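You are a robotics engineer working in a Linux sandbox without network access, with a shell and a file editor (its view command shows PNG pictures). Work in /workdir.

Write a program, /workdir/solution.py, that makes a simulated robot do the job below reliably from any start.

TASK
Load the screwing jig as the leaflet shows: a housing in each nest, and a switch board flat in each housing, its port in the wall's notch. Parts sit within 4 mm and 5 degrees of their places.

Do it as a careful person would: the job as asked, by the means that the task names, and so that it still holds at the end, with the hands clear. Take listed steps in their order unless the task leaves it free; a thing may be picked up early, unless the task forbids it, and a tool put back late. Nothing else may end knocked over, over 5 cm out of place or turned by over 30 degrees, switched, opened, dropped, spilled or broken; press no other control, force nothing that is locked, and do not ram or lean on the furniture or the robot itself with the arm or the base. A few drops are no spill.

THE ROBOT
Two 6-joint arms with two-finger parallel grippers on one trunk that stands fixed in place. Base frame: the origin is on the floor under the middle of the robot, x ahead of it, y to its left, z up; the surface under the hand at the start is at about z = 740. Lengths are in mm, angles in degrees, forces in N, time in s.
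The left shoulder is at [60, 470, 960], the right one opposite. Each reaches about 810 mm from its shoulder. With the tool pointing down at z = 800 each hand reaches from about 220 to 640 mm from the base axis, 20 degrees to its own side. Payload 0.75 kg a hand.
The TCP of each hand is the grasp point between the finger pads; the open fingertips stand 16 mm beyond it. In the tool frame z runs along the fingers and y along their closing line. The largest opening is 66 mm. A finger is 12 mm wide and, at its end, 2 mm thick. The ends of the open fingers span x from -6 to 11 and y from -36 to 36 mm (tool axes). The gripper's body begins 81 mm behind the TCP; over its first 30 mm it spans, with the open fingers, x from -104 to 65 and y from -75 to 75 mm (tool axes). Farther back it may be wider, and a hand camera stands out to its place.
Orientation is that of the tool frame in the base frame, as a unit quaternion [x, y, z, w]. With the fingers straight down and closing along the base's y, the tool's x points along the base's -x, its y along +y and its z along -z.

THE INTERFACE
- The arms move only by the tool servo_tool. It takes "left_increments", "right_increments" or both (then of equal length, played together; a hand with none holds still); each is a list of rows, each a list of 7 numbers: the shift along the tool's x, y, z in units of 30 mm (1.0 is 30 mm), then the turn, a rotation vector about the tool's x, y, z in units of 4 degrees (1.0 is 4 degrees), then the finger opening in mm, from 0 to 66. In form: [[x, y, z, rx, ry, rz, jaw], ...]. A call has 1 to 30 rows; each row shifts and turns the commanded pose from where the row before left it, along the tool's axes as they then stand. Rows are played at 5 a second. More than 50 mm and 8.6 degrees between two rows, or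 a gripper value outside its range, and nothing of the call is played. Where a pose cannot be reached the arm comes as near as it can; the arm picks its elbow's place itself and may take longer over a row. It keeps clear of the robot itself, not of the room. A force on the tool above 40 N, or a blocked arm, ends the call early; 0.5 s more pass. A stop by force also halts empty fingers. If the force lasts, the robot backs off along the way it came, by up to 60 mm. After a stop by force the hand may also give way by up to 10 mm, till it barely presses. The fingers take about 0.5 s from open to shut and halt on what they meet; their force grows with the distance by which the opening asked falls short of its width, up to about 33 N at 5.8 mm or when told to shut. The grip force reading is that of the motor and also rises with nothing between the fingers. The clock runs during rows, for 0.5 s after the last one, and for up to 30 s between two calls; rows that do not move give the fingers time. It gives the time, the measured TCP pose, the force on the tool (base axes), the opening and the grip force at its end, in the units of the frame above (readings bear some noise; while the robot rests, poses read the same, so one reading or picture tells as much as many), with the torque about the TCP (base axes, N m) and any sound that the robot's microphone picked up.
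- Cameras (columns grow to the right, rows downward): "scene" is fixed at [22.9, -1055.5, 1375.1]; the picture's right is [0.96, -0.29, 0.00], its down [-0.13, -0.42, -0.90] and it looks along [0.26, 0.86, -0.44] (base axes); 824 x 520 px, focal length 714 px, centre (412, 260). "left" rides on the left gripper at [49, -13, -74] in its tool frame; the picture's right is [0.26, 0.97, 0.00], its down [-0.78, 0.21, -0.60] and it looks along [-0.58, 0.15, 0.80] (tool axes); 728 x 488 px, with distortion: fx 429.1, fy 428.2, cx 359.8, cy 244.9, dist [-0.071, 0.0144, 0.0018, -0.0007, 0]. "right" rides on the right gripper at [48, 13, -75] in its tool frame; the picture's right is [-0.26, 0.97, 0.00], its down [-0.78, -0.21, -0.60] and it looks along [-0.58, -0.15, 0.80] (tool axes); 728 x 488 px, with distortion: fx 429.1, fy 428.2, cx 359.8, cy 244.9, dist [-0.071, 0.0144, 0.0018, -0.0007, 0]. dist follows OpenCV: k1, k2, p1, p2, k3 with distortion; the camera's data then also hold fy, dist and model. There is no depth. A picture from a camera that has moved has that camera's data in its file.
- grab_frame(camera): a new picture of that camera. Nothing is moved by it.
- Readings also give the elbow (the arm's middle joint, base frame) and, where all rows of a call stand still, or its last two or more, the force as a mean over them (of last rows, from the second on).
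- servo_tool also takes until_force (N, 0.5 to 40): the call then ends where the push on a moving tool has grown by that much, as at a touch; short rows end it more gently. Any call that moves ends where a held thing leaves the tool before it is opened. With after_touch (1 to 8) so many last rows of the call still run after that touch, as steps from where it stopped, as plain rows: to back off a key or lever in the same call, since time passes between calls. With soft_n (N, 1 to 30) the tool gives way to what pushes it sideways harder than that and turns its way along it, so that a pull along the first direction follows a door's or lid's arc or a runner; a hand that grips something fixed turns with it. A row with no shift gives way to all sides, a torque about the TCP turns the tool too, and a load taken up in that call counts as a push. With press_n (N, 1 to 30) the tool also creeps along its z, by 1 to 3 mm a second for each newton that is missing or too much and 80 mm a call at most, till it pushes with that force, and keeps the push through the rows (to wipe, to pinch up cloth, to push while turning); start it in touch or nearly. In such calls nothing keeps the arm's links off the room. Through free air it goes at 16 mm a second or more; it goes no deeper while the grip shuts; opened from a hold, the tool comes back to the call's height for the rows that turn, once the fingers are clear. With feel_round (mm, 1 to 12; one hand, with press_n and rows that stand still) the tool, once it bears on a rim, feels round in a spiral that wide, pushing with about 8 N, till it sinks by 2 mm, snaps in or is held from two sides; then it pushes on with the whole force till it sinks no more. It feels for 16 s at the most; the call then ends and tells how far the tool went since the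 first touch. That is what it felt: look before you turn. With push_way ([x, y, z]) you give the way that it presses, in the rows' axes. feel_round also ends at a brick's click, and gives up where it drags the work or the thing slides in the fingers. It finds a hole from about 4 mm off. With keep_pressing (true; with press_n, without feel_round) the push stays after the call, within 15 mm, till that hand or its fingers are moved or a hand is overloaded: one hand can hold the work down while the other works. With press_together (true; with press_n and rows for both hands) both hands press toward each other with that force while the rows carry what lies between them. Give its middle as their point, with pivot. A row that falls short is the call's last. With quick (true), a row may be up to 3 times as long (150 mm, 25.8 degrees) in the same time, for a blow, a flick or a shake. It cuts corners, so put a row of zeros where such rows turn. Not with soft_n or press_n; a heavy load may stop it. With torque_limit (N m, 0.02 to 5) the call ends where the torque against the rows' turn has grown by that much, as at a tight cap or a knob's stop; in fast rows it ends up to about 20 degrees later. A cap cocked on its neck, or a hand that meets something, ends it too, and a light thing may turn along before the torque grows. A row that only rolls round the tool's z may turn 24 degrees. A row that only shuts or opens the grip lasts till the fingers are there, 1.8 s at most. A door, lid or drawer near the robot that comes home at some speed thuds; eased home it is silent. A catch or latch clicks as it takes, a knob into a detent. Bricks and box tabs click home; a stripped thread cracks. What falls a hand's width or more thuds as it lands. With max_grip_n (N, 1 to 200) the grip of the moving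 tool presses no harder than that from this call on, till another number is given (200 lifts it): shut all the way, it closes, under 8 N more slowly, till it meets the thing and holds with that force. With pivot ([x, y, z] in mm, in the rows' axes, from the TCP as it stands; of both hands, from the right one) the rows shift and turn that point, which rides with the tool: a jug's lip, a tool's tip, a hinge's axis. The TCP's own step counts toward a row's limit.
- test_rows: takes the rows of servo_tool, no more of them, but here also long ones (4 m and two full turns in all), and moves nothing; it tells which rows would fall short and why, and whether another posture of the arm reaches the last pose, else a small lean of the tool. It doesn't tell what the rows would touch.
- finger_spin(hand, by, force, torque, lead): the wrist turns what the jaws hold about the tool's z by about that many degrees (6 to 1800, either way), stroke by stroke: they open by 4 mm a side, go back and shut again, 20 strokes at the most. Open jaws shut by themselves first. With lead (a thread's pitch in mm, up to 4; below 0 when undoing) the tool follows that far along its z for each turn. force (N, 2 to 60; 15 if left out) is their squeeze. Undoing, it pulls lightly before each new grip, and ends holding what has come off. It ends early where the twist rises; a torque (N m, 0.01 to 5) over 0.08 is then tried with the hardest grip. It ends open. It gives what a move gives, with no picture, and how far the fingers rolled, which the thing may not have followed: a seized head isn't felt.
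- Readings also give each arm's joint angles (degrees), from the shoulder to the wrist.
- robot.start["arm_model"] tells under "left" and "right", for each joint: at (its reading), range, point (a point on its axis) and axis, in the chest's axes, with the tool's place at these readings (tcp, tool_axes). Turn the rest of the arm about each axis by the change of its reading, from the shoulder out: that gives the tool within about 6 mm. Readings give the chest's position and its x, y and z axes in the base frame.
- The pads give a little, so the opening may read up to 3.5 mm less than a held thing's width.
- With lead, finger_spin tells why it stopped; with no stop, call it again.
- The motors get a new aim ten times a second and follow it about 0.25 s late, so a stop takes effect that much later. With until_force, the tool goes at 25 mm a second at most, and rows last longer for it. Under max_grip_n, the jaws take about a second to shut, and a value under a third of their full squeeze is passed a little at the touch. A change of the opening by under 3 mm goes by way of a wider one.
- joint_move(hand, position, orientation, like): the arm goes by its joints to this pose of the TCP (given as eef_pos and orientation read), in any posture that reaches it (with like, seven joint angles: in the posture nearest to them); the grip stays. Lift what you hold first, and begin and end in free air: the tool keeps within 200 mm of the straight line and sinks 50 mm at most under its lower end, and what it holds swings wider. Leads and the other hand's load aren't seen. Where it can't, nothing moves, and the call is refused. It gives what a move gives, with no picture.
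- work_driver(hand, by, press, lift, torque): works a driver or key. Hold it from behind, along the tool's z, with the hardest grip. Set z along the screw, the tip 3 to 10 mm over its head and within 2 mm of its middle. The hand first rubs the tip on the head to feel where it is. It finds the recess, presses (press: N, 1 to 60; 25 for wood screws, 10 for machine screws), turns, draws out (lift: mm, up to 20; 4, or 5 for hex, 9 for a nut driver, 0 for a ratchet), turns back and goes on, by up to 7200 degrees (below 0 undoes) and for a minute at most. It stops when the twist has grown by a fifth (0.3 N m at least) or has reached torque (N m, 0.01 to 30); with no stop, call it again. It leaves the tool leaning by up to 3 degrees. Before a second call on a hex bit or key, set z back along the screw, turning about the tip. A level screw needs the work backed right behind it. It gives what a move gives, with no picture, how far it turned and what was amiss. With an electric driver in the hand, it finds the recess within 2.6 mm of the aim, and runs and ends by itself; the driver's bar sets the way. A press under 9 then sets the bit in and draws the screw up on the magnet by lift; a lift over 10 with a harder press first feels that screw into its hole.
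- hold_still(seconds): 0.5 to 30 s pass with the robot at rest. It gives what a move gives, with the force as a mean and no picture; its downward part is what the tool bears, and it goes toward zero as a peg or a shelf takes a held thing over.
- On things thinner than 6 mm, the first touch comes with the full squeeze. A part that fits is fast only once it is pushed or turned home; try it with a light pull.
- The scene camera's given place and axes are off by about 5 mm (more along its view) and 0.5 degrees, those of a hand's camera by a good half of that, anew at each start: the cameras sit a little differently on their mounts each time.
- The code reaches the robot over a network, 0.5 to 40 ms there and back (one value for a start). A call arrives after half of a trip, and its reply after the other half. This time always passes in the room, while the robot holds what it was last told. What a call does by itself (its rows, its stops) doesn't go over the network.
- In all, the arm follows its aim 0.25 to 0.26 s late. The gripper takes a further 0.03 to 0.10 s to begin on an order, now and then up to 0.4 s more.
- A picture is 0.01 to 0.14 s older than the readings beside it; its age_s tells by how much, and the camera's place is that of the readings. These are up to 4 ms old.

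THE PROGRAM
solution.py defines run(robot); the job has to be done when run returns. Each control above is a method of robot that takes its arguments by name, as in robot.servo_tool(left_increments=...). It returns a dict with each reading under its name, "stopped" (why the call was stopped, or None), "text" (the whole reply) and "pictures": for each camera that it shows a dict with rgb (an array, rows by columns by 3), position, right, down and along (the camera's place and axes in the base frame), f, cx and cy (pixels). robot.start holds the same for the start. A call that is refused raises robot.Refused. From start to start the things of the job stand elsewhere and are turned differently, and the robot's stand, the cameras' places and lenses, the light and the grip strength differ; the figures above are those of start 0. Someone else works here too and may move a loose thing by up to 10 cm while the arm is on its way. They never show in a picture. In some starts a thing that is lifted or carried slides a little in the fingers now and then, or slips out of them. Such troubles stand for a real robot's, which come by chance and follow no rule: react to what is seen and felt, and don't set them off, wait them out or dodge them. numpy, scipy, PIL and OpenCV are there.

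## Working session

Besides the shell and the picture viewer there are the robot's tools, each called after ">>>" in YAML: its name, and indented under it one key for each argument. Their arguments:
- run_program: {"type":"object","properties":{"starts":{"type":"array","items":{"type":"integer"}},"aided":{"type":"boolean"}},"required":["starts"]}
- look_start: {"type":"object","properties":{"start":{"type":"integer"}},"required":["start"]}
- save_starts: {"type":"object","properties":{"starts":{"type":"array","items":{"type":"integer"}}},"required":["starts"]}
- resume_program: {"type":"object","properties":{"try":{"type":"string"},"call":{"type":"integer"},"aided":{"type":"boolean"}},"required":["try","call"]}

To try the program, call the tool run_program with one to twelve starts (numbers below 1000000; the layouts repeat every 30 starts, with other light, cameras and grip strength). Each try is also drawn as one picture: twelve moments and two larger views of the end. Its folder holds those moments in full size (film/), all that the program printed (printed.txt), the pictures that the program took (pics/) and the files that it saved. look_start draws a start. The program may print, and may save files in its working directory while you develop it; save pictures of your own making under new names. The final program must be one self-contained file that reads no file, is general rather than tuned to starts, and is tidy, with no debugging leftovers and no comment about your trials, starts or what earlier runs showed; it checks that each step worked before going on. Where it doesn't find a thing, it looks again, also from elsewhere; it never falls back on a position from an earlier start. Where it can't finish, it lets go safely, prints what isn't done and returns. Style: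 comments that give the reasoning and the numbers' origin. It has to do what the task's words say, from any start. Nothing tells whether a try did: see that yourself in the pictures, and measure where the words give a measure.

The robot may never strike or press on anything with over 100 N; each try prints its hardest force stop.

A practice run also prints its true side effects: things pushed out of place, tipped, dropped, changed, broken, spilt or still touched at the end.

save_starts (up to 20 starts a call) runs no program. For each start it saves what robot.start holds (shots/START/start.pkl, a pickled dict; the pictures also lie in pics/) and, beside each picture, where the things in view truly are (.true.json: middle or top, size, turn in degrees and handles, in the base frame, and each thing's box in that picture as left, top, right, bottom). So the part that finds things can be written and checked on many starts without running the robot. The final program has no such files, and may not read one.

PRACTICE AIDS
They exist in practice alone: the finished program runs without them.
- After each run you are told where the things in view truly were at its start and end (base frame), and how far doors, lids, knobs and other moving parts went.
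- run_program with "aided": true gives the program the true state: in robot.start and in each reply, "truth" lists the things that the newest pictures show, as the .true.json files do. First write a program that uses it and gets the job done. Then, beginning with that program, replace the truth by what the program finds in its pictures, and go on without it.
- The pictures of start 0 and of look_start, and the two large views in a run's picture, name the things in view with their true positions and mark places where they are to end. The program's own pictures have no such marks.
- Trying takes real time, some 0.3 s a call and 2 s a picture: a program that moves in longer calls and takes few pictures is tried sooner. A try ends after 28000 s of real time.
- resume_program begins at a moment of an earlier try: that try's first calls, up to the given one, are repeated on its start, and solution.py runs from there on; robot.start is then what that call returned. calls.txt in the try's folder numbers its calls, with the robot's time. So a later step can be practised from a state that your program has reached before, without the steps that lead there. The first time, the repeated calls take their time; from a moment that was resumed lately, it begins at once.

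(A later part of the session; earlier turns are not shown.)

>>> run_program:
  starts: [0,1]
  aided: true

```text
start 0: the program ran to its end; ended at 183 s after 100 calls; force stops 0; side effects: none; picture: runs/007_start0/film.png
truly, at the start (base frame, mm): open fan housing middle [342.0, 78.0, 765.0], turned 99.0 degrees; switch board middle [303.0, -329.0, 755.0], turned -90.0 degrees; open fan housing middle [354.0, 202.0, 765.0], turned -96.0 degrees; switch board middle [365.0, -329.0, 755.0], turned -90.0 degrees; open fan housing middle [569.0, 238.0, 765.0], turned 55.0 degrees; switch board middle [427.0, -329.0, 755.0], turned -90.0 degrees; right spare rotor middle [294.0, 70.0, 780.0], turned to 0.0 degrees (shut 0.0, open 360.0); middle spare rotor middle [402.0, 197.0, 780.0], turned to -0.0 degrees (shut 0.0, open 360.0); left spare rotor middle [529.0, 266.0, 780.0], turned to -0.0 degrees (shut 0.0, open 360.0); leaflet middle [645.0, -78.0, 873.0], turned -88.0 degrees
truly, at the end (base frame, mm): open fan housing middle [342.0, 78.0, 765.0], turned 99.0 degrees; switch board middle [303.0, -329.0, 755.0], turned -90.0 degrees; open fan housing middle [354.0, 202.0, 765.0], turned -96.0 degrees; switch board middle [365.0, -329.0, 755.0], turned -90.0 degrees; open fan housing middle [569.0, 238.0, 765.0], turned 55.0 degrees; switch board middle [427.0, -329.0, 755.0], turned -90.0 degrees; middle spare rotor middle [402.0, 197.0, 780.0], turned to -0.0 degrees (shut 0.0, open 360.0); left spare rotor middle [529.0, 266.0, 780.0], turned to -0.0 degrees (shut 0.0, open 360.0); round guard middle [518.0, -580.0, 754.0], turned -90.0 degrees; right spare rotor middle [294.0, 70.0, 780.0], turned to 0.0 degrees (shut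 0.0, open 360.0); leaflet middle [645.0, -78.0, 873.0], turned -88.0 degrees
truly, parts that move: right spare rotor turns from 0 (shut) to 360 (open) degrees: 0 at the start, 0 to 0 on the way, 0 at the end; middle spare rotor turns from 0 (shut) to 360 (open) degrees: -0 at the start, -0 to -0 on the way, -0 at the end; left spare rotor turns from 0 (shut) to 360 (open) degrees: -0 at the start, -0 to -0 on the way, -0 at the end
r t 3.6 cmd [ 350. -130.  850.] err [0.5 3.8 6.7] [ 0.57 -0.24 -0.32] F [0.6, 0.9, 3.5] w 9.9 None [] 1.5
v1 mean [ 0.22  2.29  3.91  0.39 -0.09 -0.16] sd [0.4  0.84 1.48 0.07 0.07 0.  ] first [-0.2  3.1  5.9  0.5 -0.2 -0.2]
v3 mean [ 0.35  2.54  5.57  0.49 -0.24 -0.16] sd [0.31 0.58 0.55 0.05 0.07 0.  ] first [ 0.9  2.2  4.   0.5 -0.2 -0.2]
lat1 mean [-0.32  3.69  6.95  0.57 -0.3  -0.27] sd [0.53 0.38 0.53 0.08 0.06 0.08] first [-0.2  4.4  6.5  0.6 -0.3 -0.3]
lat3 mean [ 0.68  3.72  6.17  0.57 -0.32 -0.22] sd [0.4  0.51 0.73 0.09 0.05 0.08] first [ 0.3  4.7  6.5  0.6 -0.3 -0.2]
lat8 mean [ 1.23  3.45  5.29  0.57 -0.32 -0.14] sd [0.36 0.44 0.69 0.07 0.05 0.04] first [ 1.   3.4  6.5  0.5 -0.3 -0.2]
diag3 mean [ 0.22  3.1   3.02  0.42 -0.26 -0.16] sd [0.64 0.44 0.51 0.06 0.06 0.  ] first [ 0.9  2.5  2.   0.2 -0.1 -0.2]
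rad3 mean [-0.49  1.9   3.76  0.39 -0.23 -0.16] sd [0.46 0.3  0.52 0.1  0.1  0.  ] first [-2.4  0.3  2.4  0.1  0.1 -0.2]
r t 94.3 cmd [ 300. -320.  850.] err [-1.   2.3 -1.7] [ 0.32  0.32 -0.16] F [5.3, 6.0, -2.9] w 9.9 None [] 0.9
v1 mean [ 1.6   2.17  2.21  0.81 -0.49 -0.08] sd [0.67 0.48 0.22 0.   0.   0.08] first [ 0.9  2.8  3.2  0.8 -0.5 -0.2]
v3 mean [ 1.58  2.47  2.56  0.8  -0.47  0.  ] sd [0.51 0.4  0.62 0.03 0.03 0.  ] first [ 1.8  2.9  2.1  0.8 -0.5  0. ]
lat1 mean [ 1.13  3.6   3.26  0.81 -0.49 -0.11] sd [0.36 0.44 0.79 0.   0.   0.04] first [ 0.1  3.5  2.7  0.8 -0.5 -0.2]
lat3 mean [ 1.42  3.5   2.99  0.81 -0.49 -0.16] sd [0.32 0.29 0.5  0.   0.   0.  ] first [ 1.4  3.1  2.9  0.8 -0.5 -0.2]
lat8 mean [ 1.91  2.95  1.71  0.81 -0.49 -0.14] sd [0.53 0.51 0.36 0.   0.   0.04] first [ 1.8  3.   2.2  0.8 -0.5 -0.2]
diag3 mean [ 1.16  3.99  1.2   0.81 -0.46 -0.15] sd [0.34 0.17 0.15 0.   0.06 0.03] first [ 1.7  3.   1.1  0.8 -0.5 -0.1]
rad3 mean [ 0.62  3.09  1.11  0.77 -0.45 -0.11] sd [0.2  0.55 0.35 0.04 0.04 0.04] first [ 0.9  3.1  0.3  0.8 -0.5 -0.2]

start 1: the program ran to its end; ended at 180 s after 100 calls; force stops 0; side effects: none; picture: runs/007_start1/film.png
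truly, at the start (base frame, mm): open fan housing middle [419.0, 24.0, 765.0], turned 12.0 degrees; switch board middle [303.0, -329.0, 755.0], turned -90.0 degrees; open fan housing middle [316.0, 186.0, 765.0], turned -96.0 degrees; switch board middle [365.0, -329.0, 755.0], turned -90.0 degrees; open fan housing middle [378.0, 301.0, 765.0], turned 95.0 degrees; switch board middle [427.0, -329.0, 755.0], turned -90.0 degrees; left spare rotor middle [330.0, 296.0, 780.0], turned to -0.0 degrees (shut 0.0, open 360.0); right spare rotor middle [410.0, 72.0, 780.0], turned to 0.0 degrees (shut 0.0, open 360.0); middle spare rotor middle [364.0, 181.0, 780.0], turned to -0.0 degrees (shut 0.0, open 360.0); leaflet middle [640.0, 3.0, 873.0], turned -86.0 degrees
truly, at the end (base frame, mm): open fan housing middle [419.0, 24.0, 765.0], turned 12.0 degrees; switch board middle [303.0, -329.0, 755.0], turned -90.0 degrees; open fan housing middle [316.0, 186.0, 765.0], turned -96.0 degrees; switch board middle [365.0, -329.0, 755.0], turned -90.0 degrees; open fan housing middle [378.0, 301.0, 765.0], turned 95.0 degrees; switch board middle [427.0, -329.0, 755.0], turned -90.0 degrees; left spare rotor middle [330.0, 296.0, 780.0], turned to -0.0 degrees (shut 0.0, open 360.0)
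truly, parts that move: left spare rotor turns from 0 (shut) to 360 (open) degrees: -0 at the start, -0 to -0 on the way, -0 at the end; right spare rotor turns from 0 (shut) to 360 (open) degrees: 0 at the start, 0 to 0 on the way, 0 at the end; middle spare rotor turns from 0 (shut) to 360 (open) degrees: -0 at the start, -0 to -0 on the way, -0 at the end
r t 3.6 cmd [ 350. -130.  850.] err [-3.7  3.9  0.5] [-0.08  0.24 -0.16] F [4.7, 7.2, -1.1] w 9.8 None [] 1.4
v1 mean [-0.6   2.54  4.46  0.41 -0.24  0.  ] sd [0.74 0.62 1.03 0.08 0.08 0.  ] first [-1.5  3.2  4.6  0.2 -0.1  0. ]
v3 mean [-0.27  2.84  6.22  0.54 -0.38  0.  ] sd [0.52 0.61 0.91 0.09 0.09 0.  ] first [ 0.5  2.2  5.1  0.5 -0.3  0. ]
lat1 mean [-0.1   3.58  7.45  0.62 -0.46 -0.05] sd [0.59 0.39 0.36 0.04 0.04 0.08] first [-1.6  2.9  6.8  0.6 -0.4 -0.2]
lat3 mean [ 0.68  3.62  6.56  0.62 -0.46 -0.05] sd [0.7  0.48 0.45 0.04 0.04 0.08] first [ 0.   3.   6.3  0.6 -0.4 -0.2]
lat8 mean [ 1.03  3.69  6.19  0.61 -0.45 -0.03] sd [0.27 0.28 0.93 0.04 0.04 0.06] first [-0.4  3.7  6.4  0.4 -0.2  0. ]
diag3 mean [ 0.22  3.39  4.61  0.54 -0.38 -0.12] sd [0.36 0.73 0.66 0.08 0.08 0.04] first [ 1.1  2.2  3.3  0.4 -0.2 -0.1]
rad3 mean [-1.37  1.89  3.71  0.32 -0.16 -0.08] sd [0.52 0.74 1.12 0.1  0.1  0.08] first [-1.1  2.4  4.6  0.4 -0.2  0. ]
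r t 92.8 cmd [ 300. -320.  850.] err [-1.9  4.6 -5.6] [ 0.41  0.08 -0.16] F [5.7, 4.9, -2.2] w 9.8 None [] 1.1
v1 mean [ 1.25  2.97  2.28  0.85 -0.5   0.  ] sd [0.58 0.79 1.09 0.1  0.09 0.  ] first [-2.3  3.7  0.8  0.6 -0.3  0. ]
v3 mean [ 1.81  2.41  3.28  0.89 -0.54  0.  ] sd [0.55 0.52 0.47 0.05 0.04 0.  ] first [ 1.5  2.9  3.1  0.9 -0.6  0. ]
lat1 mean [ 1.35  3.83  3.87  0.9  -0.55 -0.05] sd [0.68 1.   0.62 0.03 0.03 0.08] first [ 1.   2.4  2.2  0.9 -0.6  0. ]
lat3 mean [ 1.55  3.45  2.71  1.   -0.57 -0.11] sd [0.42 0.41 0.5  0.08 0.   0.08] first [ 2.1  3.8  3.8  1.1 -0.6  0. ]
lat8 mean [ 2.01  3.37  1.86  0.97 -0.54  0.  ] sd [0.43 0.4  0.49 0.07 0.04 0.  ] first [ 2.4  3.2  2.2  0.9 -0.6  0. ]
diag3 mean [ 1.38  3.    1.65  0.97 -0.51 -0.05] sd [0.51 0.56 0.29 0.09 0.09 0.08] first [ 1.7  3.1  0.3  0.9 -0.4  0. ]
rad3 mean [ 0.24  2.08  0.27  0.78 -0.35 -0.11] sd [0.5  0.6  0.89 0.09 0.13 0.08] first [ 0.8  2.5  0.1  0.7 -0.4 -0.1]
```

```bash
cd /workdir; for d in $(ls -d runs/* | tail -2); do cat $d/printed.txt; done
```

```text
r t 3.6 cmd [ 350. -130.  850.] err [0.5 3.8 6.7] [ 0.57 -0.24 -0.32] F [0.6, 0.9, 3.5] w 9.9 None [] 1.5
v1 mean [ 0.22  2.29  3.91  0.39 -0.09 -0.16] sd [0.4  0.84 1.48 0.07 0.07 0.  ] first [-0.2  3.1  5.9  0.5 -0.2 -0.2]
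v3 mean [ 0.35  2.54  5.57  0.49 -0.24 -0.16] sd [0.31 0.58 0.55 0.05 0.07 0.  ] first [ 0.9  2.2  4.   0.5 -0.2 -0.2]
lat1 mean [-0.32  3.69  6.95  0.57 -0.3  -0.27] sd [0.53 0.38 0.53 0.08 0.06 0.08] first [-0.2  4.4  6.5  0.6 -0.3 -0.3]
lat3 mean [ 0.68  3.72  6.17  0.57 -0.32 -0.22] sd [0.4  0.51 0.73 0.09 0.05 0.08] first [ 0.3  4.7  6.5  0.6 -0.3 -0.2]
lat8 mean [ 1.23  3.45  5.29  0.57 -0.32 -0.14] sd [0.36 0.44 0.69 0.07 0.05 0.04] first [ 1.   3.4  6.5  0.5 -0.3 -0.2]
diag3 mean [ 0.22  3.1   3.02  0.42 -0.26 -0.16] sd [0.64 0.44 0.51 0.06 0.06 0.  ] first [ 0.9  2.5  2.   0.2 -0.1 -0.2]
rad3 mean [-0.49  1.9   3.76  0.39 -0.23 -0.16] sd [0.46 0.3  0.52 0.1  0.1  0.  ] first [-2.4  0.3  2.4  0.1  0.1 -0.2]
r t 94.3 cmd [ 300. -320.  850.] err [-1.   2.3 -1.7] [ 0.32  0.32 -0.16] F [5.3, 6.0, -2.9] w 9.9 None [] 0.9
v1 mean [ 1.6   2.17  2.21  0.81 -0.49 -0.08] sd [0.67 0.48 0.22 0.   0.   0.08] first [ 0.9  2.8  3.2  0.8 -0.5 -0.2]
v3 mean [ 1.58  2.47  2.56  0.8  -0.47  0.  ] sd [0.51 0.4  0.62 0.03 0.03 0.  ] first [ 1.8  2.9  2.1  0.8 -0.5  0. ]
lat1 mean [ 1.13  3.6   3.26  0.81 -0.49 -0.11] sd [0.36 0.44 0.79 0.   0.   0.04] first [ 0.1  3.5  2.7  0.8 -0.5 -0.2]
lat3 mean [ 1.42  3.5   2.99  0.81 -0.49 -0.16] sd [0.32 0.29 0.5  0.   0.   0.  ] first [ 1.4  3.1  2.9  0.8 -0.5 -0.2]
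lat8 mean [ 1.91  2.95  1.71  0.81 -0.49 -0.14] sd [0.53 0.51 0.36 0.   0.   0.04] first [ 1.8  3.   2.2  0.8 -0.5 -0.2]
diag3 mean [ 1.16  3.99  1.2   0.81 -0.46 -0.15] sd [0.34 0.17 0.15 0.   0.06 0.03] first [ 1.7  3.   1.1  0.8 -0.5 -0.1]
rad3 mean [ 0.62  3.09  1.11  0.77 -0.45 -0.11] sd [0.2  0.55 0.35 0.04 0.04 0.04] first [ 0.9  3.1  0.3  0.8 -0.5 -0.2]
r t 3.6 cmd [ 350. -130.  850.] err [-3.7  3.9  0.5] [-0.08  0.24 -0.16] F [4.7, 7.2, -1.1] w 9.8 None [] 1.4
v1 mean [-0.6   2.54  4.46  0.41 -0.24  0.  ] sd [0.74 0.62 1.03 0.08 0.08 0.  ] first [-1.5  3.2  4.6  0.2 -0.1  0. ]
v3 mean [-0.27  2.84  6.22  0.54 -0.38  0.  ] sd [0.52 0.61 0.91 0.09 0.09 0.  ] first [ 0.5  2.2  5.1  0.5 -0.3  0. ]
lat1 mean [-0.1   3.58  7.45  0.62 -0.46 -0.05] sd [0.59 0.39 0.36 0.04 0.04 0.08] first [-1.6  2.9  6.8  0.6 -0.4 -0.2]
lat3 mean [ 0.68  3.62  6.56  0.62 -0.46 -0.05] sd [0.7  0.48 0.45 0.04 0.04 0.08] first [ 0.   3.   6.3  0.6 -0.4 -0.2]
lat8 mean [ 1.03  3.69  6.19  0.61 -0.45 -0.03] sd [0.27 0.28 0.93 0.04 0.04 0.06] first [-0.4  3.7  6.4  0.4 -0.2  0. ]
diag3 mean [ 0.22  3.39  4.61  0.54 -0.38 -0.12] sd [0.36 0.73 0.66 0.08 0.08 0.04] first [ 1.1  2.2  3.3  0.4 -0.2 -0.1]
rad3 mean [-1.37  1.89  3.71  0.32 -0.16 -0.08] sd [0.52 0.74 1.12 0.1  0.1  0.08] first [-1.1  2.4  4.6  0.4 -0.2  0. ]
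r t 92.8 cmd [ 300. -320.  850.] err [-1.9  4.6 -5.6] [ 0.41  0.08 -0.16] F [5.7, 4.9, -2.2] w 9.8 None [] 1.1
v1 mean [ 1.25  2.97  2.28  0.85 -0.5   0.  ] sd [0.58 0.79 1.09 0.1  0.09 0.  ] first [-2.3  3.7  0.8  0.6 -0.3  0. ]
v3 mean [ 1.81  2.41  3.28  0.89 -0.54  0.  ] sd [0.55 0.52 0.47 0.05 0.04 0.  ] first [ 1.5  2.9  3.1  0.9 -0.6  0. ]
lat1 mean [ 1.35  3.83  3.87  0.9  -0.55 -0.05] sd [0.68 1.   0.62 0.03 0.03 0.08] first [ 1.   2.4  2.2  0.9 -0.6  0. ]
lat3 mean [ 1.55  3.45  2.71  1.   -0.57 -0.11] sd [0.42 0.41 0.5  0.08 0.   0.08] first [ 2.1  3.8  3.8  1.1 -0.6  0. ]
lat8 mean [ 2.01  3.37  1.86  0.97 -0.54  0.  ] sd [0.43 0.4  0.49 0.07 0.04 0.  ] first [ 2.4  3.2  2.2  0.9 -0.6  0. ]
diag3 mean [ 1.38  3.    1.65  0.97 -0.51 -0.05] sd [0.51 0.56 0.29 0.09 0.09 0.08] first [ 1.7  3.1  0.3  0.9 -0.4  0. ]
rad3 mean [ 0.24  2.08  0.27  0.78 -0.35 -0.11] sd [0.5  0.6  0.89 0.09 0.13 0.08] first [ 0.8  2.5  0.1  0.7 -0.4 -0.1]
```

```bash
cd /workdir; ls; ls dev; cat dev/core0.py
```

```text
dev
pics
runs
shots
solution.py
src
start0
v2
v3
an3.py
b_cams.pkl
b_fit.pkl
ba.py
ba_b.py
ba_h.py
ba_j.py
core0.py
crop.py
e1.py
e2.py
e3.py
e4.py
explib.py
fit.py
fit1.py
fitf.py
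geo.py
h_cams.pkl
h_fit.pkl
j_cams.pkl
j_fit.pkl
models0.py
mont.py
import cv2
import numpy as np
from scipy.spatial import ConvexHull
from scipy.spatial.transform import Rotation

def pose(xyz=(0, 0, 0), yaw=0.0, pitch=0.0, roll=0.0):
    T = np.eye(4)
    T[:3, :3] = Rotation.from_euler("ZYX", [yaw, pitch, roll], degrees=True).as_matrix()
    T[:3, 3] = xyz
    return T
def twist(v):
    T = np.eye(4)
    T[:3, :3] = Rotation.from_rotvec(v[3:], degrees=True).as_matrix()
    T[:3, 3] = v[:3]
    return T
def untwist(T):
    return np.r_[T[:3, 3], Rotation.from_matrix(T[:3, :3]).as_rotvec(degrees=True)]
inv = np.linalg.inv
def apply(T, pts):
    return np.asarray(pts, float) @ T[:3, :3].T + T[:3, 3]

class Shot:
    def __init__(self, pic):
        self.rgb = pic["rgb"].astype(np.float32)
        self.soft = cv2.GaussianBlur(self.rgb, (0, 0), 0.7)
        self.f = np.array([pic["f"], pic.get("fy", pic["f"])])
        self.c = np.array([pic["cx"], pic["cy"]])
        self.dist = np.array(pic.get("dist", np.zeros(5)), float)
        self.cam = np.eye(4)
        self.cam[:3, :3] = Rotation.from_matrix(np.c_[pic["right"], pic["down"], pic["along"]]).as_matrix()
        self.cam[:3, 3] = pic["position"]
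        self.free = np.ones(self.rgb.shape[:2], np.float32)
    def project(self, pts):
        z = np.maximum(pts[..., 2], 5.0)
        x, y = pts[..., 0] / z, pts[..., 1] / z
        k1, k2, p1, p2, k3 = self.dist
        r2 = np.minimum(x * x + y * y, 2.0)
        k = 1 + r2 * (k1 + r2 * (k2 + r2 * k3))
        u = x * k + 2 * p1 * x * y + p2 * (r2 + 2 * x * x)
        v = y * k + 2 * p2 * x * y + p1 * (r2 + 2 * y * y)
        return np.stack([u, v], -1) * self.f + self.c
def sample(img, uv):
    uv = np.clip(uv, -50, 2000).astype(np.float32)
    return cv2.remap(img, uv[..., 0], uv[..., 1], cv2.INTER_LINEAR)

def box(x0, x1, y0, y1, z0, z1):
    return np.array([(x, y, z) for z in (z0, z1) for x, y in ((x0, y0), (x1, y0), (x1, y1), (x0, y1))], float)
def ring(x, y, z, r, n=16, a0=0, a1=None):
    a = np.radians(np.linspace(a0, a0 + 360, n, endpoint=False) if a1 is None else np.linspace(a0, a1, n))
    return np.c_[x + r * np.cos(a), y + r * np.sin(a), np.full(n, float(z))]

class Model:
    def __init__(self, spacing, lazy=False):
        self.spacing, self.lazy = spacing, lazy
        self.V, self.rows, self.hulls = np.zeros((0, 3)), [], []
    def _add(self, pts):
        k = len(self.V); self.V = np.r_[self.V, pts]; return k
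    def solid(self, pts, tone, draw=True):
        k = self._add(pts)
        if self.lazy: return
        hull = ConvexHull(pts)
        self.hulls.append((np.unique(hull.equations.round(5), axis=0), tone))
        for i, tri in enumerate(hull.simplices if draw else []):
            for corner, j in enumerate(hull.neighbors[i]):
                n1, n2 = hull.equations[i, :3], hull.equations[j, :3]
                if j > i and n1 @ n2 < 0.9999:
                    a, b = np.delete(tri, corner)
                    self.rows.append((k + a, k + b, n1, n2, pts.mean(0), tone, 0.0, len(self.hulls) - 1))
    def mark(self, pts, tone, width=0.0, closed=True, facing=(0,0,1)):
        pts = np.asarray(pts, float)
        k = self._add(pts)
        if self.lazy: return
        n = np.array(facing, float)
        for a in range(len(pts) - (not closed)):
            b = (a + 1) % len(pts)
            left = pts[a] + np.cross(n, pts[b] - pts[a])
            self.rows.append((k + a, k + b, n, n, left, tone, width, -1))
    def done(self):
        if self.lazy: return self
        a, b, n1, n2, inner, tone, width, owner = (np.array(c) for c in zip(*self.rows))
        length = np.linalg.norm(self.V[b] - self.V[a], axis=1)
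        count = np.maximum(1, np.round(length / self.spacing)).astype(int)
        e = np.repeat(np.arange(len(a)), count)
        f = np.concatenate([(np.arange(n) + 0.5) / n for n in count])[:, None]
        self.a, self.b, self.frac, self.edge = a[e], b[e], f, e
        self.P = self.V[a[e]] * (1 - f) + self.V[b[e]] * f
        self.T = ((self.V[b] - self.V[a]) / length[:, None])[e]
        self.n1, self.n2, self.inner, self.tone, self.width, self.owner = n1[e], n2[e], inner[e], tone[e], width[e], owner[e]
        return self
    def crossings(self, eye, pts):
        for planes, tone in self.hulls:
            h = planes[:, :3] @ eye + planes[:, 3] - 0.1
            d = (pts - eye) @ planes[:, :3].T
            t = -h / np.where(np.abs(d) < 1e-9, 1e-9, d)
            enter = np.where(d < 0, t, 0).max(1)
            leave = np.where(d >= 0, t, 1e9).min(1)
            yield np.where(enter < leave, enter, np.inf), tone
    def visible(self, eye):
        sight = eye - self.P
        dist = np.linalg.norm(sight, axis=1)
        c1, c2 = (self.n1 * sight).sum(1) / dist, (self.n2 * sight).sum(1) / dist
        idx = np.flatnonzero(np.where(self.owner < 0, c1 > 0.2, c1 * c2 < 0))
        keep = np.ones(len(idx), bool)
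        for k, (enter, tone) in enumerate(self.crossings(eye, self.P[idx])):
            hidden = enter < 1 - 0.8 / dist[idx]
            merged = np.isfinite(enter) & (self.owner[idx] >= 0) & (self.tone[idx] == tone).all(1)
            keep &= ~(hidden | merged) | (self.owner[idx] == k)
        return idx[keep]

def match(shot, model, T, reach, others=()):
    """T: model -> camera. Returns idx, uv, normals, offsets, weights."""
    eye = inv(T)[:3, 3]
    idx = model.visible(eye)
    Q = apply(T, model.P[idx])
    keep = Q[:, 2] > 20
    for other, To in others:
        for enter, _ in other.crossings(inv(To)[:3, 3], apply(inv(To), Q)):
            keep &= enter > 0.995
    uv = shot.project(Q)
    keep &= sample(shot.free, uv[None])[0] > 0.99
    idx, Q, uv = idx[keep], Q[keep], uv[keep]
    if len(idx) < 8: return None
    tang = model.T[idx] @ T[:3, :3].T
    d = shot.project(Q + 0.1 * tang) - uv
    n = np.c_[-d[:, 1], d[:, 0]] / np.linalg.norm(d, axis=1)[:, None]
    inner = apply(T, model.inner[idx]) - Q
    inner -= tang * (inner * tang).sum(1)[:, None]
    inner /= np.linalg.norm(inner, axis=1)[:, None]
    across = ((shot.project(Q + 0.1 * inner) - uv) * n).sum(1) * 10
    n *= np.sign(across)[:, None]
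    s = np.arange(-reach - 0.5, reach + 0.6, 0.5)
    def profile(shift):
        at = uv[:, None] + (s + shift[:, None])[..., None] * n[:, None]
        return (sample(shot.soft, at) * model.tone[idx][:, None]).sum(2)
    w = model.width[idx]
    half = np.where(w > 0, np.clip(w * np.abs(across) * 0.5 + 1.0, 1.5, 6), 1.0)
    a, m, b = profile(half), profile(0 * half), profile(-half)
    resp = np.where(w[:, None] > 0, (2 * m - a - b) / 2 - 0.25*np.abs(a-b), a - b)
    mid = resp[:, 1:-1]
    peak = (mid >= resp[:, :-2]) & (mid > resp[:, 2:]) & (mid > 4)
    merit = np.where(peak, np.sqrt(np.abs(mid)) * np.exp(-0.5 * (s[1:-1] / (0.7 * reach)) ** 2), 0)
    k = merit.argmax(1) + 1
    i = np.arange(len(idx))
    lo, top, hi = resp[i, k - 1], resp[i, k], resp[i, k + 1]
    off = s[k] + 0.25 * np.clip((hi - lo) / np.maximum(2 * top - lo - hi, 1e-3), -1, 1)
    weight = np.where(merit.max(1) > 0, np.clip(top / 20, 0, 1), 0)
    return idx, uv, n, off, weight

def track(shot, model, T, reaches=(10, 7, 5, 3, 2, 2), sigma=(20, 20, 20, 10, 10, 10), others=()):
    T0 = T
    for reach in reaches:
        m = match(shot, model, T, reach, others)
        if m is None: return T, 0, 0
        idx, uv, n, off, weight = m
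        P = model.P[idx]
        J = np.stack([((shot.project(apply(T @ twist(0.01 * e), P)) - uv) * n).sum(1) * 100 for e in np.eye(6)], 1)
        prior = np.diag(1 / np.square(sigma, dtype=float)) * 4
        gone = untwist(inv(T0) @ T)
        step = np.zeros(6)
        for scale in np.geomspace(reach, max(0.5, reach / 6), 6):
            w = weight / (1 + ((off - J @ step) / scale) ** 2) ** 2
            step = np.linalg.solve((J.T * w) @ J + prior, (J.T * w) @ off - prior @ gone)
        T = T @ twist(step)
    good = (np.abs(off - J @ step) < 1.0) & (weight > 0.3)
    return T, good.mean(), len(idx)
```

```bash
cd /workdir; cat dev/models0.py; cat dev/explib.py; cat dev/fit.py; cat dev/fitf.py
```

```text
from core0 import *
LILAC=(0,-0.7,1); LIGHT=(0.33,0.34,0.33); DARK=(-0.33,-0.34,-0.33); CREAM=(0,0.5,0.5); BROWN=(1,-1,0); PCB=(-0.7,1,-0.3); RED=(1,0,0); CHIP=(0,-1,0); BEIGE=(1,0,-0.3); GREY=(0.5,-0.7,0.2)
HP=dict(R=35,Rb=34.2,zb=5,R0=31,zt=38,zr=43,W=20,Wb=19.5,zl=30,zf=26.5,Wf=16,xe=-125.3,xt=-128.5,yt=11.4,ztab=36.5,n0=-53.2,n1=-43.3,zn=33.3,hub=14.3,zh=50,
  xrf=-38.6,xrr=-68.8,zrib=35,bx0=-43.8,by0=1.5,bx1=-63.5,by1=-5.2,zboss=32,rb=2.5,rh=0.9,sx=-14.7,sy=27.1,zs=37.2,Rn=34.3,Ri=29,zi=37,
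  plx0=-38,plx1=-31,ply0=22,ply1=27,plz0=32,plz1=38,prx0=-39,prx1=-31,pry0=-26.5,pry1=-22,prz0=32,prz1=38)
def housing(p,lazy=False):
    p=type('P',(),p); m=Model(2.0,lazy)
    m.solid(np.r_[ring(0,0,p.zt,p.R,48),ring(0,0,p.zb,p.Rb,48),ring(0,0,0,p.R0,48)],LILAC)
    m.solid(np.r_[ring(0,0,p.zr,p.R,25,-90,90),ring(0,0,p.zt-2,p.R-.05,25,-90,90)],LILAC)
    m.solid(np.r_[box(p.xe,-25,-p.W,p.W,p.zl,31.5),box(p.xe,-25,-p.Wf,p.Wf,p.zf,p.zl)[:4]],LILAC)
    m.solid(box(p.xe,-28,p.W-1.4,p.W,31,p.zt),LILAC)
    m.solid(box(p.xe,p.n0,-p.W,-p.W+1.4,31,p.zt),LILAC)
    m.solid(box(p.n1,-28,-p.W,-p.W+1.4,31,p.zt),LILAC)
    m.solid(box(p.n0-1,p.n1+1,-p.W,-p.W+1.4,31,p.zn),LILAC)
    m.solid(box(p.xe,p.xe+1.4,-p.W,p.W,31,p.zt),LILAC)
    m.solid(box(p.xt,p.xe+1,-p.yt,p.yt,34,p.ztab),LILAC)
    m.solid(box(p.plx0,p.plx1,p.ply0,p.ply1,p.plz0,p.plz1),CREAM)
    m.solid(box(p.prx0,p.prx1,p.pry0,p.pry1,p.prz0,p.prz1),CREAM)
    m.solid(np.r_[ring(0,0,p.zh,p.hub,24),ring(0,0,38,p.hub,24)],LIGHT,False)
    m.mark(ring(0,0,p.zh,p.hub,32),LIGHT)
    m.mark([(p.xrf,-14,p.zrib),(p.xrf,13.5,p.zrib)],LIGHT,1.2,False)
    m.mark([(p.xrr,-14,p.zrib),(p.xrr,13.5,p.zrib)],LIGHT,1.2,False)
    for x,y in ((p.bx0,p.by0),(p.bx1,p.by1)):
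        m.mark(ring(x,y,p.zboss,p.rb,10),LIGHT); m.mark(ring(x,y,p.zboss,p.rh,8),DARK)
    m.mark(ring(0,0,p.zt,p.Rn,12,150,210),LIGHT,1.2,False)
    return m.done()
JP=dict(X=94,Y=140,t=10,pitch=90,cx=46,r0=35.6,r1=39.6,L=9,h0=10,h1=14,rt=38.6,s0=-62,s1=-48,so=28,si=20.6,st=25,sz=26,e0=31,e1=35,sx=88,sy=134,sr=3.5)
def jig(p,lazy=False):
    p=type('P',(),p); m=Model(3.0,lazy)
    m.solid(box(-p.X,p.X,-p.Y,p.Y,-p.t,0),BROWN)
    for y in (-p.pitch,0,p.pitch):
        post=np.array([(r,s,z) for s in (-p.L,p.L) for r,z in ((p.r0,0),(p.r1,0),(p.r1,p.h1),(p.rt,p.h1),(p.r0,p.h0))])
        for a in (45,135,225,315): m.solid(apply(pose((p.cx,y,0),a),post),CREAM)
        m.solid(box(p.s0,p.s1,y-p.so,y+p.so,0,p.sz),CREAM)
        for s in (-1,1):
            m.solid(np.array([(x,y+s*v,z) for x in (p.s0,p.s1) for v,z in ((p.si,p.sz-1),(p.so,p.sz-1),(p.so,p.e1),(p.st,p.e1),(p.si,p.e0))]),CREAM)
    for sx in (-1,1):
        for sy in (-1,1): m.mark(ring(sx*p.sx,sy*p.sy,0.3,p.sr,8),CREAM)
    return m.done()
BP=dict(X=13.7,Y=15.7,t=1.2,h0x=9.8,h0y=3.0,h1x=-9.8,h1y=-3.9,ro=2.3,ri=1.0,lx0=-10.8,lx1=-1,ly0=9.3,ly1=15.2,zs=5,rx0=-13,rx1=-5.4,ry0=-15.6,ry1=-9.8,
  ux0=0.5,ux1=9.5,uy0=-19,uy1=-11.2,uz=3.2,ub=1.0,ox0=-1.7,ox1=7.3,oy0=-6.5,oy1=-3.4,oz=2.2,c0x0=3,c0x1=8.5,c0y0=6.5,c0y1=13.5,c0z=1.5,c1x0=1.5,c1x1=5.3,c1y0=-1.2,c1y1=2.7,c1z=1.5,c2x0=-12.5,c2x1=-8.5,c2y0=0.5,c2y1=6.5,c2z=1)
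def board(p,lazy=False):
    p=type('P',(),p); m=Model(1.0,lazy)
    m.solid(box(-p.X,p.X,-p.Y,p.Y,-p.t,0),PCB)
    m.solid(box(p.lx0,p.lx1,p.ly0,p.ly1,0,p.zs),BEIGE)
    m.solid(box(p.rx0,p.rx1,p.ry0,p.ry1,0,p.zs),BEIGE)
    m.solid(np.r_[box(p.ux0,p.ux1,p.uy0,p.uy1,p.ub,p.uz-p.ub),box(p.ux0+p.ub,p.ux1-p.ub,p.uy0,p.uy1,0,p.uz)],RED)
    m.solid(box(p.ox0,p.ox1,p.oy0,p.oy1,0,p.oz),(1,0,-1))
    m.solid(box(p.c0x0,p.c0x1,p.c0y0,p.c0y1,0,p.c0z),GREY)
    m.solid(box(p.c1x0,p.c1x1,p.c1y0,p.c1y1,0,p.c1z),GREY)
    m.solid(box(p.c2x0,p.c2x1,p.c2y0,p.c2y1,0,p.c2z),GREY)
    for x,y in ((p.h0x,p.h0y),(p.h1x,p.h1y)):
        m.mark(ring(x,y,0.02,p.ro,14),RED); m.mark(ring(x,y,0.02,p.ri,8),DARK)
    return m.done()
import numpy as np, pickle, time
from scipy.spatial.transform import Rotation as Rot
DOWN=np.diag([-1.,1,-1])
def Rz(a): return Rot.from_euler('z',a,degrees=True).as_matrix()
def Ry(a): return Rot.from_euler('y',a,degrees=True).as_matrix()
def Rx(a): return Rot.from_euler('x',a,degrees=True).as_matrix()
LOG=[]
class Arm:
    def __init__(s,robot,side):
        s.robot=robot; s.side=side; s.take(robot.start); s.p=s.mp.copy(); s.R=s.mR.copy(); s.jaw=66
    def take(s,r):
        s.r=r; s.mp=np.array(r[s.side+'_eef_pos']); s.mR=Rot.from_quat(r[s.side+'_orientation']).as_matrix()
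    def rows(s,p,R,step=25,astep=6,jaw=None,n=None):
        if jaw is not None: s.jaw=jaw
        p=np.array(p,float)
        rv=Rot.from_matrix(s.R.T@R).as_rotvec(degrees=True)
        if n is None: n=int(max(1,np.ceil(np.linalg.norm(p-s.p)/step),np.ceil(np.linalg.norm(rv)/astep)))
        out=[];Rc=s.R.copy();d=(p-s.p)/n; dR=Rot.from_rotvec(rv/n,degrees=True).as_matrix()
        for i in range(n):
            out.append([*(Rc.T@d/30),*(rv/n/4),s.jaw]); Rc=Rc@dR
        s.p=p; s.R=R
        return [[float(v) for v in r] for r in out]
    def go(s,p,R=None,tag='',hold=0,kw={},**k):
        rows=s.rows(p,s.R if R is None else R,**k)+[[0,0,0,0,0,0,s.jaw]]*hold
        for i in range(0,len(rows),30):
            t=time.time()
            r=s.robot.servo_tool(**{s.side+'_increments':rows[i:i+30]},**kw)
            s.take(r)
        print(tag,'t',r['time'],'cmd',s.p.round(1),'err',(s.mp-s.p).round(1),Rot.from_matrix(s.mR@s.R.T).as_rotvec(degrees=True).round(2),'F',r[s.side+'_force'],'w',r[s.side+'_gripper_width'],r['stopped'],list(r['pictures']),'%.1f'%(time.time()-t))
        return r
    def snap(s,tag,cam=None):
        r=s.robot.grab_frame(camera=cam or s.side)
        LOG.append(dict(tag=tag,side=s.side,cam=cam or s.side,pic={k:v for k,v in r['pictures'][cam or s.side].items()},r={k:v for k,v in s.r.items() if k!='pictures'},truth=r.get('truth'),cmd=(s.p.copy(),s.R.copy())))
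        return r
def dump(): pickle.dump(LOG,open('log.pkl','wb'))
def view(arm,target,az,el,dist,tag):
    """TCP on the line of sight: camera dist mm from target, looking along azimuth az, elevation el down."""
    R=Rz(az)@Ry(el-53)@DOWN
    sg=1 if arm.side=='right' else -1
    al=R@np.array([-0.58,-0.15*sg,0.80]); cam=np.array(target)-al*dist
    p=cam-R@np.array([48,13*sg,-75])
    return p,R
def visit(arm,target,views,tag,up=880):
    for az,el,dist in views:
        p,R=view(arm,target,az,el,dist,tag)
        big=np.linalg.norm(Rot.from_matrix(arm.R.T@R).as_rotvec(degrees=True))>40 or np.linalg.norm(p-arm.p)>60
        if big and arm.p[2]<up-30:
            arm.go([arm.p[0],arm.p[1],up-30],None,'up')
        if big: arm.go([p[0],p[1],max(p[2],up-30)],R,'over')
        arm.go(p,R,f'{tag} {az} {el} {dist}',hold=1); arm.snap(f'{tag} {az} {el} {dist}')
import sys; sys.path.insert(0,'/workdir/dev')
import pickle, json
from models0 import *
from scipy.optimize import least_squares
def fingermask(sh):
    dark=(cv2.GaussianBlur(sh.rgb,(0,0),1.5).max(2)<100)&(np.ptp(cv2.GaussianBlur(sh.rgb,(0,0),1.5),axis=2)<16)
    n,lab,st,_=cv2.connectedComponentsWithStats(cv2.morphologyEx(dark.astype(np.uint8),cv2.MORPH_OPEN,np.ones((7,7))))
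    m=np.isin(lab,[i for i in range(1,n) if (lab[-1]==i).any() and st[i,4]>8000])
    sh.free=1-cv2.dilate(m.astype(np.float32),np.ones((9,9))); sh.free[:3]=0;sh.free[-3:]=0;sh.free[:,:3]=0;sh.free[:,-3:]=0
def draw(sh,model,T,sc=3,reach=2,others=(),size=None,show=None):
    m=match(sh,model,T,reach,others)
    if m is None: return np.zeros((100,100,3),np.uint8)
    idx,uv,n,off,w=m
    lo=np.maximum(uv.min(0)-10,0).astype(int); hi=np.minimum(uv.max(0)+10,sh.rgb.shape[1::-1]).astype(int)
    if size: sc=size/max(hi-lo)
    im=cv2.resize(np.ascontiguousarray(sh.rgb[lo[1]:hi[1],lo[0]:hi[0],::-1]).astype(np.uint8),None,fx=sc,fy=sc,interpolation=cv2.INTER_CUBIC)
    for p,o,ww in zip(uv,off,w):
        q=((p-lo+.5)*sc-.5)*8
        cv2.circle(im,(int(q[0]),int(q[1])),10,(255,0,0) if ww<.3 else (0,255,255) if abs(o)<1 else (0,0,255),-1,cv2.LINE_AA,3)
    return np.ascontiguousarray(im[::-1,::-1])
def sheet(T,nc,out='/tmp/m0.png'):
    H=max(t.shape[0] for t in T);W=max(t.shape[1] for t in T)
    O=np.zeros((H*((len(T)+nc-1)//nc),W*nc,3),np.uint8)
    for i,t in enumerate(T): O[i//nc*H:i//nc*H+t.shape[0],i%nc*W:i%nc*W+t.shape[1]]=t
    cv2.imwrite(out,O)
def jointfit(build,par,shots,Ts,fixed=(),reaches=(6,4,3,3,2,2),psig=1.5,others=None):
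    names=[k for k in par if k not in fixed]; p0=np.array([par[k] for k in names],float); par=dict(par); Ts=list(Ts)
    for reach in reaches:
        model=build(par); V0=model.V
        dV=[(build({**par,k:par[k]+.01},True).V-V0)*100 for k in names]
        rows=[];offs=[];ws=[];n=len(names);N=n+6*len(Ts)
        for i,(sh,T) in enumerate(zip(shots,Ts)):
            m=match(sh,model,T,reach,others[i] if others else ())
            if m is None: continue
            idx,uv,nn,off,w=m; P=model.P[idx]; J=np.zeros((len(idx),N),np.float32)
            for j,e in enumerate(np.eye(6)): J[:,n+6*i+j]=((sh.project(apply(T@twist(.01*e),P))-uv)*nn).sum(1)*100
            f=model.frac[idx]
            for j,d in enumerate(dV):
                dP=d[model.a[idx]]*(1-f)+d[model.b[idx]]*f
                J[:,j]=((sh.project(apply(T,P+.01*dP))-uv)*nn).sum(1)*100
            rows.append(J);offs.append(off);ws.append(w)
        J=np.vstack(rows);off=np.concatenate(offs);w0=np.concatenate(ws)
        pr=np.r_[np.full(n,4/psig**2),np.full(N-n,.02)]; gone=np.r_[np.array([par[k] for k in names])-p0,np.zeros(N-n)]
        x=np.zeros(N)
        for sc in np.geomspace(reach,max(.7,reach/4),5):
            w=w0/(1+((off-J@x)/sc)**2)**2
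            A=(J.T*w)@J+np.diag(pr); x=np.linalg.solve(A,(J.T*w)@off-pr*gone)
        for j,k in enumerate(names): par[k]=float(par[k]+x[j])
        Ts=[T@twist(x[n+6*i:n+6*i+6]) for i,T in enumerate(Ts)]
        r=off-J@x; print('reach',reach,'inl',((abs(r)<1)&(w0>.3)).mean().round(3),'med',np.median(abs(r[w0>.3])).round(3))
    sd=np.sqrt(np.diag(np.linalg.inv(A)))
    print({k:round(v,2) for k,v in par.items()}); print('weak:',[k for j,k in enumerate(names) if sd[j]>.25])
    return par,Ts
def camT(c):
    T=np.eye(4);T[:3,:3]=c[0];T[:3,3]=c[1];return inv(T)
from fit import *
np.set_printoptions(suppress=True,linewidth=200)
def toolT(d,side):
    tool=np.eye(4); tool[:3,:3]=Rotation.from_quat(d[side+'_orientation']).as_matrix(); tool[:3,3]=d[side+'_eef_pos']; return tool
FP=dict(xa=-1.2,xb=8.7,zt=16,t=1.6,xa2=-9.2,xo=17.1,t2=17.5,gap=0,g2=4)
def fingers(p,w,lazy=False):
    p=type('P',(),p); m=Model(1.5,lazy)
    for s in (-1,1):
        h=w/2+p.gap
        m.solid(np.array([(p.xa,s*h,p.zt),(p.xb,s*h,p.zt),(p.xa,s*(h+p.t),p.zt),(p.xb,s*(h+p.t),p.zt),(p.xa2,s*(h+p.g2),-24),(p.xo,s*(h+p.g2),-24),(p.xa2,s*(h+p.t2),-24),(p.xo,s*(h+p.t2),-24)]),(0,-1,0))
    m.done()
    if not lazy:
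        k=m.P[:,2]>-14
        for a in 'a b frac edge P T n1 n2 inner tone width owner'.split(): setattr(m,a,getattr(m,a)[k])
    return m
if __name__=='__main__':
  D=[]
  for s in range(30):
    d=pickle.load(open(f'../shots/{s}/start.pkl','rb'))
    for side in ('left','right'):
        sh=Shot(d['pictures'][side]); D.append((sh,(s,side),66,inv(sh.cam)@toolT(d,side)))
  for l in pickle.load(open('/workdir/runs/006_start1/log.pkl','rb'))[:14]:
    sh=Shot(l['pic']); w=l['r'][l['side']+'_gripper_width']
    if w>5: D.append((sh,(1,l['side']),w,None))
  sh,_,_,T=D[1]
  def bp(uv,y):
    n=cv2.undistortPoints(np.array([727-uv[0],487-uv[1]],float).reshape(1,1,2),np.array([[sh.f[0],0,sh.c[0]],[0,sh.f[1],sh.c[1]],[0,0,1]]),sh.dist).ravel(); C=inv(T); r=C[:3,:3]@np.r_[n,1]; return (C[:3,3]+r*(y-C[1,3])/r[1]).round(1)
  print([bp(u,33) for u in [(224,371),(222,330),(48,0)]],[bp(u,-33) for u in [(508,300),(492,266),(543,0)]])
  keys=list(dict.fromkeys(d[1] for d in D)); T0={d[1]:d[3] for d in D if d[3] is not None}; Ts=dict(T0); par=dict(FP); names=[k for k in par if k!='zt']
  for reach in (24,20,16,16,12,12,8,8,5,4,3,3,2,2,2,2,2,2):
    rows=[];offs=[];ws=[];n=len(names);N=n+6*len(keys); M={}
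    for sh,key,w,_ in D:
        if w not in M:
            m=fingers(par,w); M[w]=(m,[(fingers({**par,k:par[k]+.01},w,True).V-m.V)*100 for k in names])
        model,dV=M[w]; T=Ts[key]; i=keys.index(key)
        idx,uv,nn,off,wt=match(sh,model,T,reach); P=model.P[idx]; J=np.zeros((len(idx),N),np.float32); f=model.frac[idx]
        for j,e in enumerate(np.eye(6)): J[:,n+6*i+j]=((sh.project(apply(twist(.01*e)@T,P))-uv)*nn).sum(1)*100
        for j,d in enumerate(dV): J[:,j]=((sh.project(apply(T,P+.01*(d[model.a[idx]]*(1-f)+d[model.b[idx]]*f)))-uv)*nn).sum(1)*100
        rows.append(J);offs.append(off);ws.append(wt)
    J=np.vstack(rows);off=np.concatenate(offs);w0=np.concatenate(ws)
    pr=np.r_[np.full(n,.3),np.tile([1/4,1/4,1/4,10,10,10],len(keys))]; gone=np.r_[np.zeros(n),np.concatenate([untwist(Ts[k]@inv(T0[k])) for k in keys])]; x=np.zeros(N)
    for sc in np.geomspace(reach,max(.7,reach/4),5):
        w=w0/(1+((off-J@x)/sc)**2)**2; x=np.linalg.solve((J.T*w)@J+np.diag(pr),(J.T*w)@off-pr*gone)
    for j,k in enumerate(names): par[k]=float(par[k]+x[j])
    for i,k in enumerate(keys): Ts[k]=twist(x[n+6*i:n+6*i+6])@Ts[k]
    r=off-J@x; reach<3 and print(reach,((abs(r)<1)&(w0>.3)).mean().round(3),np.median(abs(r[w0>.3])).round(3),{k:round(v,2) for k,v in par.items()})
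  E=np.array([untwist(Ts[k]@inv(T0[k])) for k in keys]); print(E[0::2].mean(0),E[1::2].mean(0),E.std(0),abs(E).max(0))
  sheet([draw(sh,fingers(par,w),Ts[key],size=700) for sh,key,w,_ in [D[0],D[1],D[64],D[69]]],2)
```

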